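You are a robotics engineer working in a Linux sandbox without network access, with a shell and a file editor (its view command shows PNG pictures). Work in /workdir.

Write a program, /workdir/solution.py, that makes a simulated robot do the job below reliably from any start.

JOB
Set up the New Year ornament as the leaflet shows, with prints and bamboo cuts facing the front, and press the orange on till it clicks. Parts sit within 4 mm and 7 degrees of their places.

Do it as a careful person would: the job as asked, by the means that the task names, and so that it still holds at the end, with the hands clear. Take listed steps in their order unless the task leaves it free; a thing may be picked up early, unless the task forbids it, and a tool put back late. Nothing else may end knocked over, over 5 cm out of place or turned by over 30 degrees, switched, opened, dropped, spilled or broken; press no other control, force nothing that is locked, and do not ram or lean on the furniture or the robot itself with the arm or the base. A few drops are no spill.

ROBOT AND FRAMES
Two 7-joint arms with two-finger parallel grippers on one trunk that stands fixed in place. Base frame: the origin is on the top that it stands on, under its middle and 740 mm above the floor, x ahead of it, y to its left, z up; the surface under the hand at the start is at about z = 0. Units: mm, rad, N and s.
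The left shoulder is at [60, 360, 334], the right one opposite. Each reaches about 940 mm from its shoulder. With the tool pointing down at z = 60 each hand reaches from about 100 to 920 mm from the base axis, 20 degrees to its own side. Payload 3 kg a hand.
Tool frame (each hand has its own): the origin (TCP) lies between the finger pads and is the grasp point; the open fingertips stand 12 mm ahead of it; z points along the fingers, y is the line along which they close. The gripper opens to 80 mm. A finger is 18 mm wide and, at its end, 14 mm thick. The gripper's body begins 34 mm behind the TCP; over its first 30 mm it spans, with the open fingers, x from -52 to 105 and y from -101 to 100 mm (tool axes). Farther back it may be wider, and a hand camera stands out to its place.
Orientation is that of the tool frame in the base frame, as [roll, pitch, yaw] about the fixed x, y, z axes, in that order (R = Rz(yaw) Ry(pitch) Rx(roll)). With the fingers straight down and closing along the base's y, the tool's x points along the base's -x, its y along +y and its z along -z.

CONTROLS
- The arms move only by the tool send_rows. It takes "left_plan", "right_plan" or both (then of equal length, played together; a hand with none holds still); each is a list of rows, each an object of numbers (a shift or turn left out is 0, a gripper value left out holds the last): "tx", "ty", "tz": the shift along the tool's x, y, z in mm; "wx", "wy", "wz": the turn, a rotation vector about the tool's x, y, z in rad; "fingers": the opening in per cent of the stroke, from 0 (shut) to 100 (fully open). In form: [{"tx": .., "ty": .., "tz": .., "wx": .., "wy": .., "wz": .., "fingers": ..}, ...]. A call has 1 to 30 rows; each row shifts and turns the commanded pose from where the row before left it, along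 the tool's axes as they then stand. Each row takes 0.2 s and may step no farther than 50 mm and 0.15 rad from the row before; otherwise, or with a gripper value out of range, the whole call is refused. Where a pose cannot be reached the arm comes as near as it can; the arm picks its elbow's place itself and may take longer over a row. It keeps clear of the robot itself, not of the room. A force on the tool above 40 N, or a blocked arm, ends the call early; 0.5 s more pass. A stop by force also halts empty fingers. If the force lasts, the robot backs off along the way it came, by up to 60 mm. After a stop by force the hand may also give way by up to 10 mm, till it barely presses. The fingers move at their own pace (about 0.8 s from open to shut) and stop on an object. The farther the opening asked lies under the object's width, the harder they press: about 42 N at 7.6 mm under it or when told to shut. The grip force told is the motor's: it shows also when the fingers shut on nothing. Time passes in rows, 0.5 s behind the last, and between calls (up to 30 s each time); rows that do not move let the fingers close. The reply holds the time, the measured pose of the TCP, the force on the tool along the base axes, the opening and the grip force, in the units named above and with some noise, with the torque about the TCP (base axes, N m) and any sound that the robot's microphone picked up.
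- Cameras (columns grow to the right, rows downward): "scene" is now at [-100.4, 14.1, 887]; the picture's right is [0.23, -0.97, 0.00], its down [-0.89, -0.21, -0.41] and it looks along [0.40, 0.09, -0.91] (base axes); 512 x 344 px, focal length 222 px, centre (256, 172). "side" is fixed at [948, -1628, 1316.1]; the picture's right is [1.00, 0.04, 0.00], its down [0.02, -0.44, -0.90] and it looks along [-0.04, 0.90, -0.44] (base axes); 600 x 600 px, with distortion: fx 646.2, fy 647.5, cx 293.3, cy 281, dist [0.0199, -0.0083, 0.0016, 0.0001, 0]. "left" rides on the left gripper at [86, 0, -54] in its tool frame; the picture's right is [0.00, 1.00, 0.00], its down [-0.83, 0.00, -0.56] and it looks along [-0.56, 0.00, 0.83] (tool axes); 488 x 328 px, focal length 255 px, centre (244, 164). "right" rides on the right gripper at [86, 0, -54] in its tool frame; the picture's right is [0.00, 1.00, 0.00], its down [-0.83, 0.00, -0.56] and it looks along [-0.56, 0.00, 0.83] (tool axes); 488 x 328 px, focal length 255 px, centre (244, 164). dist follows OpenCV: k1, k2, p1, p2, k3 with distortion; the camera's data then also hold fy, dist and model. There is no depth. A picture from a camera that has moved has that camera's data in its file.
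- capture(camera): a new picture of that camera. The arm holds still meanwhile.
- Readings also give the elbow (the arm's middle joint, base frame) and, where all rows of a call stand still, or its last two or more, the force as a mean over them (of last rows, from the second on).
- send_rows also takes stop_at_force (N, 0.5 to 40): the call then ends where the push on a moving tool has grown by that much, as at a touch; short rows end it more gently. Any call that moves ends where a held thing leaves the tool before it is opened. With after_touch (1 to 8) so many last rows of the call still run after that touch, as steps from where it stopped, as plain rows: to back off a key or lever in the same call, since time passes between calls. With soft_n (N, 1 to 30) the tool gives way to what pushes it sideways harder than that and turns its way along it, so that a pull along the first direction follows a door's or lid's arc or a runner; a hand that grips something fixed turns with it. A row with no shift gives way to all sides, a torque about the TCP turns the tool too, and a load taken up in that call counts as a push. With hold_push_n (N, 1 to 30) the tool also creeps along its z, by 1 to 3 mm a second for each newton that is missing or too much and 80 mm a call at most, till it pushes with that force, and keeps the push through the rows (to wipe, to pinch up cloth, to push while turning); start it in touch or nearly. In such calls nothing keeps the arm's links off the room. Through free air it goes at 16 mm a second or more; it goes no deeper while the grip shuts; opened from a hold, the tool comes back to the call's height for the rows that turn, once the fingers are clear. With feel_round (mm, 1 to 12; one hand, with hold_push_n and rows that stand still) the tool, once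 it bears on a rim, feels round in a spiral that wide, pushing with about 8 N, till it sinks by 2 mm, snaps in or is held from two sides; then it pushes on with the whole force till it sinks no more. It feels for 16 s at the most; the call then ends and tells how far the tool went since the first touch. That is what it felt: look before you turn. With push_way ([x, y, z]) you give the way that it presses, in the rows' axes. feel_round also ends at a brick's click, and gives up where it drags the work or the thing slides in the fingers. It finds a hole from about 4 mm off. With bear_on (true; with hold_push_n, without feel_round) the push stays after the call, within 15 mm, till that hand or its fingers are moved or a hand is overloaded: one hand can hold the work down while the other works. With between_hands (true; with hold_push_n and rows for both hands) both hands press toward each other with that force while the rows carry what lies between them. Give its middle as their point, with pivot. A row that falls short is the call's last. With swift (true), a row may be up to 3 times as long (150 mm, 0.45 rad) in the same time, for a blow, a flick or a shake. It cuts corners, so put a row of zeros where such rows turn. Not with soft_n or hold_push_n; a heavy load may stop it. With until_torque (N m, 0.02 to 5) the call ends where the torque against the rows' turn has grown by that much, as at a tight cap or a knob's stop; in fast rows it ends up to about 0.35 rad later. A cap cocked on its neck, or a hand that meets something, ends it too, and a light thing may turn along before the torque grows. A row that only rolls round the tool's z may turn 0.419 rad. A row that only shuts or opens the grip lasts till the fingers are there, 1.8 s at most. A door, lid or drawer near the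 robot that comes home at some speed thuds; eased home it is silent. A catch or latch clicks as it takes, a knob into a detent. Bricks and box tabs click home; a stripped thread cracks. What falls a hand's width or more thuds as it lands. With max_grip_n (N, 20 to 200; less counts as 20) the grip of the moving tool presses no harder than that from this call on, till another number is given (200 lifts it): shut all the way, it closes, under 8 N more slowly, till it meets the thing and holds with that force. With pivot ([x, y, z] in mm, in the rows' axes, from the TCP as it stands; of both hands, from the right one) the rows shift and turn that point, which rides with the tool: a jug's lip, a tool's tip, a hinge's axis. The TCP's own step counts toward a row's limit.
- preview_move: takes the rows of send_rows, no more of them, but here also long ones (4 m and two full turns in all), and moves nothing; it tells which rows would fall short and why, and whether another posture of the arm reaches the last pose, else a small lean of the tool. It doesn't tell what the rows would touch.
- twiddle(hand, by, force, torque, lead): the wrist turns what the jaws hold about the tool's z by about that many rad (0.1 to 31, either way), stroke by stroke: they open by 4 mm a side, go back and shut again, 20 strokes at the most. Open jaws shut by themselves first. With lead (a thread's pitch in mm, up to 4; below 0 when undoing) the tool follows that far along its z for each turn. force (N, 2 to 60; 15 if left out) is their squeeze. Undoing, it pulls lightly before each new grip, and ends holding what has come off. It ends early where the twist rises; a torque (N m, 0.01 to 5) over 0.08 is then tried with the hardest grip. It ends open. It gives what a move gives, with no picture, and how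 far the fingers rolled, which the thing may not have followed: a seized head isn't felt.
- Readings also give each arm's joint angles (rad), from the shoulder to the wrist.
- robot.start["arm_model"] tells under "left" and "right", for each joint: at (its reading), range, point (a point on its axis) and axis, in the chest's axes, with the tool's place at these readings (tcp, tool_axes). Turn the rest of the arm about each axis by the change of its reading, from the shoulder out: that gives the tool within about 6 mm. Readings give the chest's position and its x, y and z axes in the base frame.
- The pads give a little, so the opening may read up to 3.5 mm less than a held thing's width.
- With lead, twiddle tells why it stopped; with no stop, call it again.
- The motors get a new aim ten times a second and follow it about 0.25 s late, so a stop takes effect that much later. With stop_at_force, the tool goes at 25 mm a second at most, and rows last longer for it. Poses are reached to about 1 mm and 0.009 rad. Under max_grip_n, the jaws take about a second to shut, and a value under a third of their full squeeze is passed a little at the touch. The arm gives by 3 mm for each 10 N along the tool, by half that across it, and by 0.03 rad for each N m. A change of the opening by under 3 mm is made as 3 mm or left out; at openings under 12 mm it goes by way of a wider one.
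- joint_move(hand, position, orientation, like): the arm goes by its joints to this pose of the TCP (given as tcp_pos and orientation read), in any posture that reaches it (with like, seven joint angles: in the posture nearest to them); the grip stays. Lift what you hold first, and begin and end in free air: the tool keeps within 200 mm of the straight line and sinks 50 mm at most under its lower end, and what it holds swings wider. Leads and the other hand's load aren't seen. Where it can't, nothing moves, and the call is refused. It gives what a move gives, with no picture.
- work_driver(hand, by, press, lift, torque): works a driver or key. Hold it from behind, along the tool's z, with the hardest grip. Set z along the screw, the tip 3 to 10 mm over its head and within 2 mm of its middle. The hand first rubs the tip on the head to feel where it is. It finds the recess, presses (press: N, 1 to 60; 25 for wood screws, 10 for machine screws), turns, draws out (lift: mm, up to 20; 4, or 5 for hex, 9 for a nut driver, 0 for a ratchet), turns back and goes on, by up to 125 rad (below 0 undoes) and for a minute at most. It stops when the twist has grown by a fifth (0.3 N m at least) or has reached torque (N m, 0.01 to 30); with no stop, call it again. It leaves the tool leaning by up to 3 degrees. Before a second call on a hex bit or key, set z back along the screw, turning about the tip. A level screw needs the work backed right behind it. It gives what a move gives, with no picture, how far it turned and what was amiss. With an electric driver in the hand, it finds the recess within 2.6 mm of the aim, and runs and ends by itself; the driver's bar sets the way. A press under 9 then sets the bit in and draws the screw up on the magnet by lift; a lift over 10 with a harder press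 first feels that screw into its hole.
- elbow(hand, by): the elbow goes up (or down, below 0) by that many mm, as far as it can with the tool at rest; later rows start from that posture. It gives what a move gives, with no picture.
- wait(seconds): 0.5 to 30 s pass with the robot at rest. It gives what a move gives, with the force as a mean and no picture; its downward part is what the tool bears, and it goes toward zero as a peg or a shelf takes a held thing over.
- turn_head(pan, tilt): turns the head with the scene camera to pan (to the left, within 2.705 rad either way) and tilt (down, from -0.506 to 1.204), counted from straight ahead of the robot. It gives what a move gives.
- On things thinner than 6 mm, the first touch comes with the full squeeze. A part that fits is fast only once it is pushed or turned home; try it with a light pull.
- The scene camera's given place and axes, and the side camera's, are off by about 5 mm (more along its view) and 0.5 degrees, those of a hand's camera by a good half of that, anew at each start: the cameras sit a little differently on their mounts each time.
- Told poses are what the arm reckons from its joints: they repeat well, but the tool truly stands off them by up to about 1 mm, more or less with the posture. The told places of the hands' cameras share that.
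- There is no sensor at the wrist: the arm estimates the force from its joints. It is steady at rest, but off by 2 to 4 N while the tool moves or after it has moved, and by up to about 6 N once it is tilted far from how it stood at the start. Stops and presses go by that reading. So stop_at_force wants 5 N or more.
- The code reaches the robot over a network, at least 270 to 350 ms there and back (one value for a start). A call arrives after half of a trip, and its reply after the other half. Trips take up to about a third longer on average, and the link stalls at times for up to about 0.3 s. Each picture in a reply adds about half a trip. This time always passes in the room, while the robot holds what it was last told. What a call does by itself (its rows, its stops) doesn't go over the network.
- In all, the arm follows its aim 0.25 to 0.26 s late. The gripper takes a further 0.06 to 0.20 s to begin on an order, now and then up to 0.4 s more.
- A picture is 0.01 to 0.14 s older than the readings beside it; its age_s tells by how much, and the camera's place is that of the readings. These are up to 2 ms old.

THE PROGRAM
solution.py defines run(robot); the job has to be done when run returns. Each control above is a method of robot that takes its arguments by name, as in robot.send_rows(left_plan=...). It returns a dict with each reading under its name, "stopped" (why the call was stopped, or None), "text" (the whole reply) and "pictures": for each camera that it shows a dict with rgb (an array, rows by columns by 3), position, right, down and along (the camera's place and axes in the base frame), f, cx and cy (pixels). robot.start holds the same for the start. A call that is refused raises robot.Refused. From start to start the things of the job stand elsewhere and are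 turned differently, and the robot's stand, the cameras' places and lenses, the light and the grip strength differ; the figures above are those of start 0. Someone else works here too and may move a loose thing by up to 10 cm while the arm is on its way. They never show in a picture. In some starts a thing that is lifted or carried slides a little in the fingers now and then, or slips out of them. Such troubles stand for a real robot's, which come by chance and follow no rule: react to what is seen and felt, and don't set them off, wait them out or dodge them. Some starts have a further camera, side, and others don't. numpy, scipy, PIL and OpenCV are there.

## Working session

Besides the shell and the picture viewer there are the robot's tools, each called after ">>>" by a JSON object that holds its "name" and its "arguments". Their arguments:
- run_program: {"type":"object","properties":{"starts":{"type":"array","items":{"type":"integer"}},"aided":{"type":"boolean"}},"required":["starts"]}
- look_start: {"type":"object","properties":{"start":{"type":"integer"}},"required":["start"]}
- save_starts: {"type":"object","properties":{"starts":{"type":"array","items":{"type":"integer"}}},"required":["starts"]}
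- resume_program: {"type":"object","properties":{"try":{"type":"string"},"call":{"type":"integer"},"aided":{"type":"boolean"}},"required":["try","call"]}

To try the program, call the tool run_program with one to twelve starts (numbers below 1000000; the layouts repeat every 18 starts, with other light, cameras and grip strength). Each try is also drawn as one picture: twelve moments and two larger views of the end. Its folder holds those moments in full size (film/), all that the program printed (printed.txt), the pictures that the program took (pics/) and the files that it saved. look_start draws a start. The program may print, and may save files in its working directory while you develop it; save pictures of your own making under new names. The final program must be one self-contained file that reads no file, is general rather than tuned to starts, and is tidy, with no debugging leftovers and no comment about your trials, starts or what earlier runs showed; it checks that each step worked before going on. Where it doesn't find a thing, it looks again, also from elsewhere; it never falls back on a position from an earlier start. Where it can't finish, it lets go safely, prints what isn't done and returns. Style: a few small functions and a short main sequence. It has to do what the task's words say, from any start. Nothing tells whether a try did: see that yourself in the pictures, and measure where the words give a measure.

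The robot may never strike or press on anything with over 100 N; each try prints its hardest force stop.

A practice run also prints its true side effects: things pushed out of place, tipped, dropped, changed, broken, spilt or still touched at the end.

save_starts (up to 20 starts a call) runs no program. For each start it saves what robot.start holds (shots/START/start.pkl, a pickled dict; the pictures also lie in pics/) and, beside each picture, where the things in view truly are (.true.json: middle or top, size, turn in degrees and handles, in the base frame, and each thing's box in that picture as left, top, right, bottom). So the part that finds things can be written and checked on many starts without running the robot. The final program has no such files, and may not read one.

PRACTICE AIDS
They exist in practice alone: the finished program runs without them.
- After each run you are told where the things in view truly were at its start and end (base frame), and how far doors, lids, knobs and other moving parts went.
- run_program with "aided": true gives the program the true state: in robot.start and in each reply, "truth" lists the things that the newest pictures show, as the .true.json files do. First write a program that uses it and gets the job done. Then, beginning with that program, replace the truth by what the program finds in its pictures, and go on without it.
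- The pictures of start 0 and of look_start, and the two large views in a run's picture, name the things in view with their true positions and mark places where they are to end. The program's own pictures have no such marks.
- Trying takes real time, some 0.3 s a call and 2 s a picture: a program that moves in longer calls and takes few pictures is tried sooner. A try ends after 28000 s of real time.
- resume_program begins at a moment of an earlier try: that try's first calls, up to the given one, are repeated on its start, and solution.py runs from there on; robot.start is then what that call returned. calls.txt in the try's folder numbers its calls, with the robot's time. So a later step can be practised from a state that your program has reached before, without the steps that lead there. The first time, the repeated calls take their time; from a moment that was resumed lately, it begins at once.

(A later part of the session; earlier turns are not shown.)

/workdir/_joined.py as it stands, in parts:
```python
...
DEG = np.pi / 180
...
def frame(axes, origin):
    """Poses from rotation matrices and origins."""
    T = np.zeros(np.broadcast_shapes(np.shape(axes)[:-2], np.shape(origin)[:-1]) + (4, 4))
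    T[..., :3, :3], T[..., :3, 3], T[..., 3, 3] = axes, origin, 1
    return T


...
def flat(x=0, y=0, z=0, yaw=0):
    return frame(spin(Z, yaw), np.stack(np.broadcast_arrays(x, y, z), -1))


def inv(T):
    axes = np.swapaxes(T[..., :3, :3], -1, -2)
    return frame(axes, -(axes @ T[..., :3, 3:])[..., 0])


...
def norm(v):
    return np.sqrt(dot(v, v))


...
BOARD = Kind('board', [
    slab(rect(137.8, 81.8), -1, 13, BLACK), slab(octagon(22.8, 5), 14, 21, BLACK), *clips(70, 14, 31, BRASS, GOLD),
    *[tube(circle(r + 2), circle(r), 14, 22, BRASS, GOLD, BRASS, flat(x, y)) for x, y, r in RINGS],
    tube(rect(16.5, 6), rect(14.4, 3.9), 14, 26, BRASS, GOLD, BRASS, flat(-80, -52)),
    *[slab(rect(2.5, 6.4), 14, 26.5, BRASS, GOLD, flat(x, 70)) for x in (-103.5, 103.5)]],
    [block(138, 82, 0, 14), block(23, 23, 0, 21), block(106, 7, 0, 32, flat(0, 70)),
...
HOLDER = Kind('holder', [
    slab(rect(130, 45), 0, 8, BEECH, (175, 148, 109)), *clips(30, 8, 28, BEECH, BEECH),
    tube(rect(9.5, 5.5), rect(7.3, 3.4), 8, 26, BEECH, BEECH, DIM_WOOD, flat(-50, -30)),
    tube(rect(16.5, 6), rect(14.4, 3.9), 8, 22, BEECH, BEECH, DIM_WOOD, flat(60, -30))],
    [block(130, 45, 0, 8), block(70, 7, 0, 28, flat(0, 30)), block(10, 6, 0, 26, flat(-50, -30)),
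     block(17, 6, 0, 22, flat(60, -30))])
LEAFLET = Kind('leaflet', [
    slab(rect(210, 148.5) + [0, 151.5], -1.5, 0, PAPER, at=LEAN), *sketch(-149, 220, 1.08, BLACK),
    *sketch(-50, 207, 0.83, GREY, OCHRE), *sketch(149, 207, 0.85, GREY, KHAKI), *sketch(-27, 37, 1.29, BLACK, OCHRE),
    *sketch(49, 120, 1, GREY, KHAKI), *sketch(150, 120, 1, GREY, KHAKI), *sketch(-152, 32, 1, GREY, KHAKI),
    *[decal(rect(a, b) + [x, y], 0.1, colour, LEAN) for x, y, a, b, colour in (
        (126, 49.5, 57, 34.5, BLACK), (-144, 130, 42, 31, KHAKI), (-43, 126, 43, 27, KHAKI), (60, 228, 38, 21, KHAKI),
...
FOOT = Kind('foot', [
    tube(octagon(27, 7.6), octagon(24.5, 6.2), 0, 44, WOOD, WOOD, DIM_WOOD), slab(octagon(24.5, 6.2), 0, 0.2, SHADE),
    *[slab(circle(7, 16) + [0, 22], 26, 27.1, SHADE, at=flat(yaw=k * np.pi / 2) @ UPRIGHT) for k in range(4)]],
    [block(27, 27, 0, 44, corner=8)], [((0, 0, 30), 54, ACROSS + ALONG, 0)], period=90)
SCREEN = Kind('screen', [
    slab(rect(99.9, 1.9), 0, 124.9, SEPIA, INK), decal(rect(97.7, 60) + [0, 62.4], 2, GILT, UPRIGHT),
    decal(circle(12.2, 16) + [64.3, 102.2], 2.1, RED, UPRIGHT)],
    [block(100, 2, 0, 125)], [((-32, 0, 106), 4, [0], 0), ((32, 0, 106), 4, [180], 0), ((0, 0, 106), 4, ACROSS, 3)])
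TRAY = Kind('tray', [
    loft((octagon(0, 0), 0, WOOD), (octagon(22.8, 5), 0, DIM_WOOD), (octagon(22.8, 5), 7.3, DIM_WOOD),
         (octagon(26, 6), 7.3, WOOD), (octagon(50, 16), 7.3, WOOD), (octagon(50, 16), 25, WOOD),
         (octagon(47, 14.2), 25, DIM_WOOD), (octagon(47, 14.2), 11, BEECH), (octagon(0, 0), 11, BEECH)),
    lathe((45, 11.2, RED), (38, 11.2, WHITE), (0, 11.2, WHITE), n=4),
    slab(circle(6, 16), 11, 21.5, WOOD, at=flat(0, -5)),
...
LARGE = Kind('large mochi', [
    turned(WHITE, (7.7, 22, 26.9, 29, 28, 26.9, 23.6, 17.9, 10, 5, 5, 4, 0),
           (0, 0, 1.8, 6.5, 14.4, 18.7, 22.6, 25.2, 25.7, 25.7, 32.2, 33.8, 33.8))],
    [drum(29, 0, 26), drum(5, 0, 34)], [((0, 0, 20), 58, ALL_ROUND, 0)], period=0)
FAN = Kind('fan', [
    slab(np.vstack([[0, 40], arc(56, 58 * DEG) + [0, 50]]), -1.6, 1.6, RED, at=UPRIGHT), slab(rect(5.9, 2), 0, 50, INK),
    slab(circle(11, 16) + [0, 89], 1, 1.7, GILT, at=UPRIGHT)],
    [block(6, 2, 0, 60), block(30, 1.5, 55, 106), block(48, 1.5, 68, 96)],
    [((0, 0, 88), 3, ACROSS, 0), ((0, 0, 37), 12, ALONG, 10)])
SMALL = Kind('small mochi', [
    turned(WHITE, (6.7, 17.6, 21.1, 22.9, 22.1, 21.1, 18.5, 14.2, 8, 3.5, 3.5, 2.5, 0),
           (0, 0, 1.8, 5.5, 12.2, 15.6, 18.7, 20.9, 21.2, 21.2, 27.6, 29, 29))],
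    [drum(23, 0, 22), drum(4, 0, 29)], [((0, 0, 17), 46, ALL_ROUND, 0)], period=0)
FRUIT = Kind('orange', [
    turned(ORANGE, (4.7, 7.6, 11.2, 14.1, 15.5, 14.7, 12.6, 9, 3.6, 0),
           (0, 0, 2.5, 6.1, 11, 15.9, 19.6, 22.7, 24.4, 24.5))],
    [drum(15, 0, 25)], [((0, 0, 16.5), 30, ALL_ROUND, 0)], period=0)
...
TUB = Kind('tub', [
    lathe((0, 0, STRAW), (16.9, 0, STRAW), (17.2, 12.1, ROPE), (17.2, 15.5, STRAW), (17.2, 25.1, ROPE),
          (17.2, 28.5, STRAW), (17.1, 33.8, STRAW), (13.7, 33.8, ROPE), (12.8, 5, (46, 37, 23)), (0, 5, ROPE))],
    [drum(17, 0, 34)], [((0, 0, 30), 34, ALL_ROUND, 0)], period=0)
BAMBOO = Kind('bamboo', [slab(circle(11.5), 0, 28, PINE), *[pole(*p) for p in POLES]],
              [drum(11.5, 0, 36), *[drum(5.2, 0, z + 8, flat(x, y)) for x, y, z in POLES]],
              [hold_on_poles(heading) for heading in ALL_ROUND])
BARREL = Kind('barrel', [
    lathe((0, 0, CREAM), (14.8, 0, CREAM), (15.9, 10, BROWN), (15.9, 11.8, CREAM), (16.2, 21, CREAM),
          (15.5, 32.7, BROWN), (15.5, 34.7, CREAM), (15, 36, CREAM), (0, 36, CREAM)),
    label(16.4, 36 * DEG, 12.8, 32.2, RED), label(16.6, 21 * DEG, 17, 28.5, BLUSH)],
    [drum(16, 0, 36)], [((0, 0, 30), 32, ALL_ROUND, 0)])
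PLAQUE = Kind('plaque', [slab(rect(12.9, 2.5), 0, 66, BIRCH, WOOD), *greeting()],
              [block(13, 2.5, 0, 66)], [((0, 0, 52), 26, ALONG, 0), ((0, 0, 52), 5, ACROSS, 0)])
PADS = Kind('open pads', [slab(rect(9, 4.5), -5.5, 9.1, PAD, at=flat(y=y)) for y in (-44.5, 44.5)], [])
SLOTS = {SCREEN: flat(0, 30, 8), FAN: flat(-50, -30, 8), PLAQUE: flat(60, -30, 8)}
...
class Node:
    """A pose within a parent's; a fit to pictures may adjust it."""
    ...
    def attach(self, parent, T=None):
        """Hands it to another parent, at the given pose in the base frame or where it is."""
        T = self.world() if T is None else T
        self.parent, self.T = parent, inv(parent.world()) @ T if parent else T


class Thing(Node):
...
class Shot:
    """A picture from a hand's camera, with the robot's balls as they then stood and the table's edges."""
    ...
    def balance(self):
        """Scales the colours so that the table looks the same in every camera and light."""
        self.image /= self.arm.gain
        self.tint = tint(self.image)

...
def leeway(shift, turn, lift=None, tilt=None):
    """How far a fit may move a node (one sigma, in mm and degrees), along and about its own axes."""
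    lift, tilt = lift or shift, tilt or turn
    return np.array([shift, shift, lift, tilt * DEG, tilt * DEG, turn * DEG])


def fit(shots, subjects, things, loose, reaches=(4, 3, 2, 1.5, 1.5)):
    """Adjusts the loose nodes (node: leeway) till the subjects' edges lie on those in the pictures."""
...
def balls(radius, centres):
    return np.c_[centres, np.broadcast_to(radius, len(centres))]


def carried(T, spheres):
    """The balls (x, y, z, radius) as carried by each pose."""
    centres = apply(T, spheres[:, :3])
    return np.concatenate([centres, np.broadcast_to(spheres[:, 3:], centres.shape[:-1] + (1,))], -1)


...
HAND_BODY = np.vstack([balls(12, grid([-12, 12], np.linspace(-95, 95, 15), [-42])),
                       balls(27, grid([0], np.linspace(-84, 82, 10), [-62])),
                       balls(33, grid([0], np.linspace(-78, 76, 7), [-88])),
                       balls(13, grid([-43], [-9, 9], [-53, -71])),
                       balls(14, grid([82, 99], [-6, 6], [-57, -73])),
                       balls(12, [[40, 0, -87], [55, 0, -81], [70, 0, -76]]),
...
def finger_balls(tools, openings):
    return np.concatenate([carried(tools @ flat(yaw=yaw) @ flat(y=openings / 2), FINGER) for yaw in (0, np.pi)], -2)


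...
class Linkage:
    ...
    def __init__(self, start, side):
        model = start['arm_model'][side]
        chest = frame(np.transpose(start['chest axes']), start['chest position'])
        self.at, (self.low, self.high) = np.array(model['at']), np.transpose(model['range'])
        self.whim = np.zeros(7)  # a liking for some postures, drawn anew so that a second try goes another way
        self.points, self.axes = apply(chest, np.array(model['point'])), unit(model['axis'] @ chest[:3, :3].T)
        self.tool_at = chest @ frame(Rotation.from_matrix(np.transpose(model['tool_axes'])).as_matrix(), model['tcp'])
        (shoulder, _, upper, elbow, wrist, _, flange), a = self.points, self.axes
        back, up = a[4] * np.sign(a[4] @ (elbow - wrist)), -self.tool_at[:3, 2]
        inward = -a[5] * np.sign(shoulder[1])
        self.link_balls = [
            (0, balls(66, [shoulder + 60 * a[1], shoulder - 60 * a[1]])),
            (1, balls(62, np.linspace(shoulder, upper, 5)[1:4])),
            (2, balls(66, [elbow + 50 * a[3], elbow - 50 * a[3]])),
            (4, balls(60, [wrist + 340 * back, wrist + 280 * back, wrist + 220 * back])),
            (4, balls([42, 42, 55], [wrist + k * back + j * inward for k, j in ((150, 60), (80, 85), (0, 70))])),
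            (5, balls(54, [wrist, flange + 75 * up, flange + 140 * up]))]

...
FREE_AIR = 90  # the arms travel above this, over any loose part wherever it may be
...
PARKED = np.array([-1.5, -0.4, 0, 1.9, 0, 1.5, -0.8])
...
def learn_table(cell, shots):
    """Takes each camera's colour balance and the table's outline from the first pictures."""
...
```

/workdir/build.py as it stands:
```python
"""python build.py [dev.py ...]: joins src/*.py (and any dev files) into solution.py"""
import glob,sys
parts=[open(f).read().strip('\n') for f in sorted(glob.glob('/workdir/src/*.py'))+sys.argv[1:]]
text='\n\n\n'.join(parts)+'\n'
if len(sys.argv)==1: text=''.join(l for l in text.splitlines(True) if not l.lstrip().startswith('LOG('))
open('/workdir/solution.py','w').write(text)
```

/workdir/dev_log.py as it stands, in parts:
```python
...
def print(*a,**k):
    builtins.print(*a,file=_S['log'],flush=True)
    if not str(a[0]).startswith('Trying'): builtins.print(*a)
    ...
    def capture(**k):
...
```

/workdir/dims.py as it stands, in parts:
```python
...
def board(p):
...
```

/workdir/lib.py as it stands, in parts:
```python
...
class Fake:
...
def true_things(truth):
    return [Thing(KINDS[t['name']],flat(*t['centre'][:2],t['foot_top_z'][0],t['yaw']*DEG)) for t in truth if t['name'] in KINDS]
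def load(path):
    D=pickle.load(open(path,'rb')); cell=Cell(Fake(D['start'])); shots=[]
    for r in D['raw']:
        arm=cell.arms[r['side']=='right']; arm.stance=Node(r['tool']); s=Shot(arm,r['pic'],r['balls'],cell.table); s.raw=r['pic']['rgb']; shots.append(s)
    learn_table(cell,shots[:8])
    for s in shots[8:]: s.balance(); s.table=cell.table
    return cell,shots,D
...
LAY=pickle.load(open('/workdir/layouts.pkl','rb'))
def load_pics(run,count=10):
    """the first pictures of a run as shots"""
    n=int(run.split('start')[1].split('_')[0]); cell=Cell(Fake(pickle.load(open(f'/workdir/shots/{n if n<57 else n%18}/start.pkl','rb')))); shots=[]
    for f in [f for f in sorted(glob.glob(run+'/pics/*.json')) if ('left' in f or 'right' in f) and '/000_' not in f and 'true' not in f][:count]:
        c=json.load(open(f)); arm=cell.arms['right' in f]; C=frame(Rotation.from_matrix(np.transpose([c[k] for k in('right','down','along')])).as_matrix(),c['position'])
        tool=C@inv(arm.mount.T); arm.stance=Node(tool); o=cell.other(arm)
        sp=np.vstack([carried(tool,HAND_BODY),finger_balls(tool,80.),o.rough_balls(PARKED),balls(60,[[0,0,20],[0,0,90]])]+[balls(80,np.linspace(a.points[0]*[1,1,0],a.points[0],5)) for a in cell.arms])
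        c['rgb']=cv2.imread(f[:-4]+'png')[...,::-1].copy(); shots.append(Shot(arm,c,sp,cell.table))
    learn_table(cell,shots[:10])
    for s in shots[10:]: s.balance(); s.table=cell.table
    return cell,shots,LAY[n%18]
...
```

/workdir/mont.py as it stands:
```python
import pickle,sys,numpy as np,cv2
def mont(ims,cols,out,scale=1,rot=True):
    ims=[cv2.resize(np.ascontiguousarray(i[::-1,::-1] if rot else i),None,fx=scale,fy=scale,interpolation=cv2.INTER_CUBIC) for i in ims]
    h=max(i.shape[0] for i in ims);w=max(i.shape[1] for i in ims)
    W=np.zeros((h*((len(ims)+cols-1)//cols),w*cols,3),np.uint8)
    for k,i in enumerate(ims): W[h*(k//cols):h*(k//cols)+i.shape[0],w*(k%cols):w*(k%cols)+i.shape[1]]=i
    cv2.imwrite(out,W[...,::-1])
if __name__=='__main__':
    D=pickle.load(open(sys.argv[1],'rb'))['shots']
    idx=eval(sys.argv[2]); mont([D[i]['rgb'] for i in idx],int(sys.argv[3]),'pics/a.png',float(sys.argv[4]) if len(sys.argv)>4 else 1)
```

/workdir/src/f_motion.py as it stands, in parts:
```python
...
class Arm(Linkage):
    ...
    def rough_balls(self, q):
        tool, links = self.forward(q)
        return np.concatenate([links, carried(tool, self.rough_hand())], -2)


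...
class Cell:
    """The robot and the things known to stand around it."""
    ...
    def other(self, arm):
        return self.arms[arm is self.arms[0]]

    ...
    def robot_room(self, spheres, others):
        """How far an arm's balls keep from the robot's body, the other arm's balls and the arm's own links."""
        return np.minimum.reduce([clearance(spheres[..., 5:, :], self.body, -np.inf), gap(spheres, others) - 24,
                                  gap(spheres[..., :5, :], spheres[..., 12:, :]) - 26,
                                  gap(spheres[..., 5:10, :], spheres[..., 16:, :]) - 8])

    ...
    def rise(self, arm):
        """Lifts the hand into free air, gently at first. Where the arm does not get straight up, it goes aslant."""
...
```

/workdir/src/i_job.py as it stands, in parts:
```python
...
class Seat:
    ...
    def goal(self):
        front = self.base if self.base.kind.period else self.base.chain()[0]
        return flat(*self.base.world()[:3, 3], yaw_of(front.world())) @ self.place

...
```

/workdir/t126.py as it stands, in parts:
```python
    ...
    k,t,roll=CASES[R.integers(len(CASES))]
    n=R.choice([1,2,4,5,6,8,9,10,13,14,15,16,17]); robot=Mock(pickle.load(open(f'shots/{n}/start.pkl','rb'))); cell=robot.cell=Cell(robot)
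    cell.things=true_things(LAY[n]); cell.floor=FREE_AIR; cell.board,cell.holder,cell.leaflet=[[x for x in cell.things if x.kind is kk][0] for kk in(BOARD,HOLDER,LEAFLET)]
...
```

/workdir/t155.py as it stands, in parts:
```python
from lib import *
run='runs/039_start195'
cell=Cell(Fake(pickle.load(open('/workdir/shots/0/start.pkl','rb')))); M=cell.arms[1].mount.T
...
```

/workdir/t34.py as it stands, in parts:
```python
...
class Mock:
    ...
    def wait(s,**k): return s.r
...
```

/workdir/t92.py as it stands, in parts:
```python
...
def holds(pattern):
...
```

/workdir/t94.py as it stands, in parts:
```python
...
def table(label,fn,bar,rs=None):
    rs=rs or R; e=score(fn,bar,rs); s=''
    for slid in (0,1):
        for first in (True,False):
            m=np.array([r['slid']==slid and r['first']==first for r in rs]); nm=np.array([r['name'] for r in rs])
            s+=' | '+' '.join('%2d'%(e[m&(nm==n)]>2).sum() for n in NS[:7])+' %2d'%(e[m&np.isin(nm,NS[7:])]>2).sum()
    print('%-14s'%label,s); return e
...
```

```bash
cd /workdir && export OMP_NUM_THREADS=1 OPENBLAS_NUM_THREADS=1 && cat > mkres.py <<'E'
"""writes dev_resume2.py: states for resuming tries of a final build with a part in the hand"""
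from lib import *
def state(run,done,side,grasp_pic,moved=()):
    pics=sorted((int(f.split('/')[-1].split('_')[0]),f) for f in glob.glob(run+'/pics/*.json') if '/000_' not in f)
    caps=[int(l.split()[0]) for l in open(run+'/calls.txt') if 'capture' in l]
    print(run,[(p[0],c) for p,c in zip(pics,caps) if 0<=p[0]-grasp_pic<20])
    n=int(run.split('start')[1]); start=pickle.load(open(f'shots/{n}/start.pkl','rb')); cell=Cell(Fake(start)); shots=[]; M0=cell.arms[0].mount.T.copy()
    def tool_of(f):
        c=json.load(open(f)); return frame(Rotation.from_matrix(np.transpose([c[k] for k in('right','down','along')])).as_matrix(),c['position'])@inv(M0 if 0 else MS['right' in f]),c
    MS=[a.mount.T.copy() for a in cell.arms]
    for _,f in pics[:16]:
        tool,c=tool_of(f); arm=cell.arms['right' in f]; arm.stance=Node(tool)
        sp=np.vstack([carried(tool,HAND_BODY),finger_balls(tool,80.),cell.other(arm).rough_balls(PARKED),balls(60,[[0,0,20],[0,0,90]])]+[balls(80,np.linspace(a.points[0]*[1,1,0],a.points[0],5)) for a in cell.arms])
        c['rgb']=cv2.imread(f[:-4]+'png')[...,::-1].copy(); shots.append(Shot(arm,c,sp,cell.table))
    learn_table(cell,shots[:8])
    for s in shots[8:]: s.balance(); s.table=cell.table
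    things=true_things(LAY[n%18]); board=[t for t in things if t.kind is BOARD][0]
    pads, close = Thing(PADS, flat(z=5000)), [copy.copy(shot) for shot in shots[:8]]
    for s in close: s.stance=pads
    loose={board:leeway(4,2,.05,.02),**{a.mount:leeway(4,.5) for a in cell.arms}}
    fit(shots,[board],things,loose,(8,6,4,3,2)); loose|={s.stance:leeway(.5,.07) for s in shots}
    fit(shots+close,[board,pads],things+[pads],loose,(7,5,3,2,1.5,1.5)); print(board.T[:3,3],[a.gain for a in cell.arms])
    for a,b in moved: min(things,key=lambda t:norm(t.T[:2,3]-a)).T=b
    tool=tool_of(dict(pics)[grasp_pic])[0]; held=min(things,key=lambda t:norm(t.T[:2,3]-tool[:2,3]))
    if held.kind is TUB: things.remove(held); things.append(held)
    T=inv(tool)@held.T; T[1,3]=0
    return dict(things=[(t.name,t.T.tolist()) for t in things],cams={a.side:(a.mount.T.tolist(),a.gain.tolist()) for a in cell.arms},table=cell.table.tolist(),model=start['arm_model'],done=done,side=side,held=T.tolist())
A=state('runs/039_start195',3,'right',285)
B=state('runs/039_start194',8,'left',586,[((300,-344),flat(360,121,0,141*DEG))])
open('dev_resume2.py','w').write('_STATES='+repr((A,B))+'''
_steps=leaflet_steps
def survey(cell):
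    global leaflet_steps
    K={k.name:k for k in (BOARD,HOLDER,LEAFLET,FOOT,SCREEN,TRAY,LARGE,FAN,SMALL,FRUIT,TUB,BAMBOO,BARREL,PLAQUE)}
    things=cell.things=[Thing(K[a],np.array(b)) for a,b in _STATE['things']]
    cell.board,cell.holder,cell.leaflet=[[t for t in things if t.kind is k][0] for k in(BOARD,HOLDER,LEAFLET)]; cell.floor=FREE_AIR; cell.table=np.array(_STATE['table'])
    for a in cell.arms: a.mount.T,a.gain=np.array(_STATE['cams'][a.side][0]),np.float32(_STATE['cams'][a.side][1])
    for t in things:
        if t.kind in SLOTS: t.attach(cell.holder)
    seats=_steps(things); n=_STATE['done']
    for s in seats[:n]: s.thing.attach(s.base,s.goal())
    arm=cell.arms[_STATE['side']=='right']; t=seats[n].thing; t.T,t.parent,arm.load,arm.span=np.array(_STATE['held']),arm.slip,t,t.kind.holds[0][1]
    print('room',cell.robot_room(arm.rough_balls(arm.q),cell.other(arm).rough_balls(cell.other(arm).q)),arm.q,arm.tool[:3,3])
    print(cell.robot.preview_move(**{arm.side+'_plan':[dict(zip(('tx','ty','tz'),(arm.tool[2,:3]*30).tolist()))]})['text'][:400])
    cell.rise(arm); print('risen',arm.tool[:3,3])
    leaflet_steps=lambda things:seats[n:n+1]
def make_room(cell): pass
_run1=run
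def run(robot):
    global _STATE
    _STATE=_STATES[robot.start['clock']>900]
    pics={s:robot.capture(camera=s)['pictures'][s] for s in ('left','right')}
    robot.start=dict(robot.wait(seconds=.5),pictures=pics,arm_model=_STATE['model']); _run1(robot)
''')
E
ls shots | tr '\n' ' '
```

```text
0 1 10 11 12 13 14 15 16 17 18 19 2 20 21 22 23 24 25 26 27 28 29 3 30 31 32 33 34 35 36 37 38 39 4 40 41 42 43 44 45 46 47 48 49 5 50 51 52 53 54 55 56 6 68 7 8 9 
```

>>> {"name": "save_starts", "arguments": {"starts": [194,195]}}

```text
shots/194: start.pkl, pics/000_scene.true.json, pics/000_right.true.json, pics/000_left.true.json, pics/000_side.true.json
shots/195: start.pkl, pics/000_scene.true.json, pics/000_right.true.json, pics/000_left.true.json, pics/000_side.true.json
```

```bash
cd /workdir && export OMP_NUM_THREADS=1 OPENBLAS_NUM_THREADS=1 && python mkres.py && python build.py dev_log.py dev_resume2.py && (python t34.py 14 15 > o4.txt 2>&1 &)
```

```text
runs/039_start195 [(285, 245), (293, 252), (300, 259), (301, 260), (304, 263)]
[319.92 129.65   0.  ] [array([0.87, 0.82, 0.76], dtype=float32), array([0.9 , 0.88, 0.84], dtype=float32)]
runs/039_start194 [(586, 528)]
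[ 356.9  -121.6    -0.01] [array([0.95, 0.94, 0.93], dtype=float32), array([0.94, 0.83, 0.75], dtype=float32)]
```

```bash
cd /workdir && cat o4.txt | tail -20; ls runs | tail -15; wc -l src/*; pgrep -af python
```

```text
layout 14
038_start186
038_start187
038_start188
039_start177
039_start189
039_start190
039_start191
039_start192
039_start193
039_start194
039_start195
039_start196
039_start197
039_start198
039_start199
   102 src/a_base.py
   125 src/b_shape.py
   194 src/c_parts.py
   238 src/d_vision.py
   102 src/e_arm.py
   312 src/f_motion.py
   335 src/g_find.py
   188 src/h_grasp.py
   247 src/i_job.py
   226 src/j_main.py
  2069 total
```

>>> {"name": "resume_program", "arguments": {"try": "039_start195", "call": 252}}

```text
start 195: the program ran to its end; ended at 593 s after 54 calls; force stops 0; side effects: none; picture: runs/041_start195/film.png
truly, at the start (base frame, mm): lacquer board middle [320.0, 130.0, 16.0], turned -90.0 degrees; offering stand foot middle [259.0, 329.0, 22.0], turned -177.0 degrees; offering tray middle [307.0, 603.0, 15.0], turned 138.0 degrees; large mochi middle [466.0, 192.0, 17.0], turned -35.0 degrees; small mochi middle [463.0, 580.0, 15.0], turned -173.0 degrees; straw tub middle [230.0, -271.0, 17.0], turned 6.0 degrees; bamboo bundle middle [331.0, -82.0, 50.0], turned -88.0 degrees; straw tub middle [186.0, 132.0, 17.0], turned -46.0 degrees; bamboo bundle middle [397.0, -155.0, 50.0], turned -97.0 degrees; sake barrel middle [185.0, -11.0, 18.0], turned -171.0 degrees; gold screen middle [503.0, -168.0, 71.0], turned -91.0 degrees; red fan middle [444.0, -117.0, 61.0], turned -91.0 degrees; greeting plaque middle [442.0, -227.0, 41.0], turned -91.0 degrees; toy orange middle [381.0, 342.0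, 12.0], turned -165.0 degrees; ornament holder middle [473.0, -167.0, 14.0], turned -91.0 degrees; leaflet middle [634.0, 353.0, 133.0], turned -86.0 degrees
truly, at the end (base frame, mm): lacquer board middle [320.0, 130.0, 16.0], turned -90.0 degrees; offering stand foot middle [321.0, 130.0, 36.0], turned 180.0 degrees; offering tray middle [320.0, 130.0, 65.0], turned -90.0 degrees; large mochi middle [316.0, 131.0, 79.0], turned 139.0 degrees; small mochi middle [463.0, 580.0, 15.0], turned -173.0 degrees; straw tub middle [230.0, -271.0, 17.0], turned 6.0 degrees; bamboo bundle middle [331.0, -82.0, 50.0], turned -88.0 degrees; straw tub middle [186.0, 132.0, 17.0], turned -46.0 degrees; bamboo bundle middle [397.0, -155.0, 50.0], turned -97.0 degrees; sake barrel middle [185.0, -11.0, 18.0], turned -171.0 degrees; gold screen middle [390.0, 131.0, 77.0], turned -90.0 degrees; red fan middle [443.0, -117.0, 61.0], turned -91.0 degrees; greeting plaque middle [441.0, -227.0, 41.0], turned -91.0 degrees; toy orange middle [381.0, 342.0, 12.0], turned -165.0 degrees
room 50.0 [ 1.1  0.3 -0.   2.2  0.   0.6  0.6] [314.8 130.2 139.7]
every row is in reach
risen [314.7 130.4 140.6]
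```

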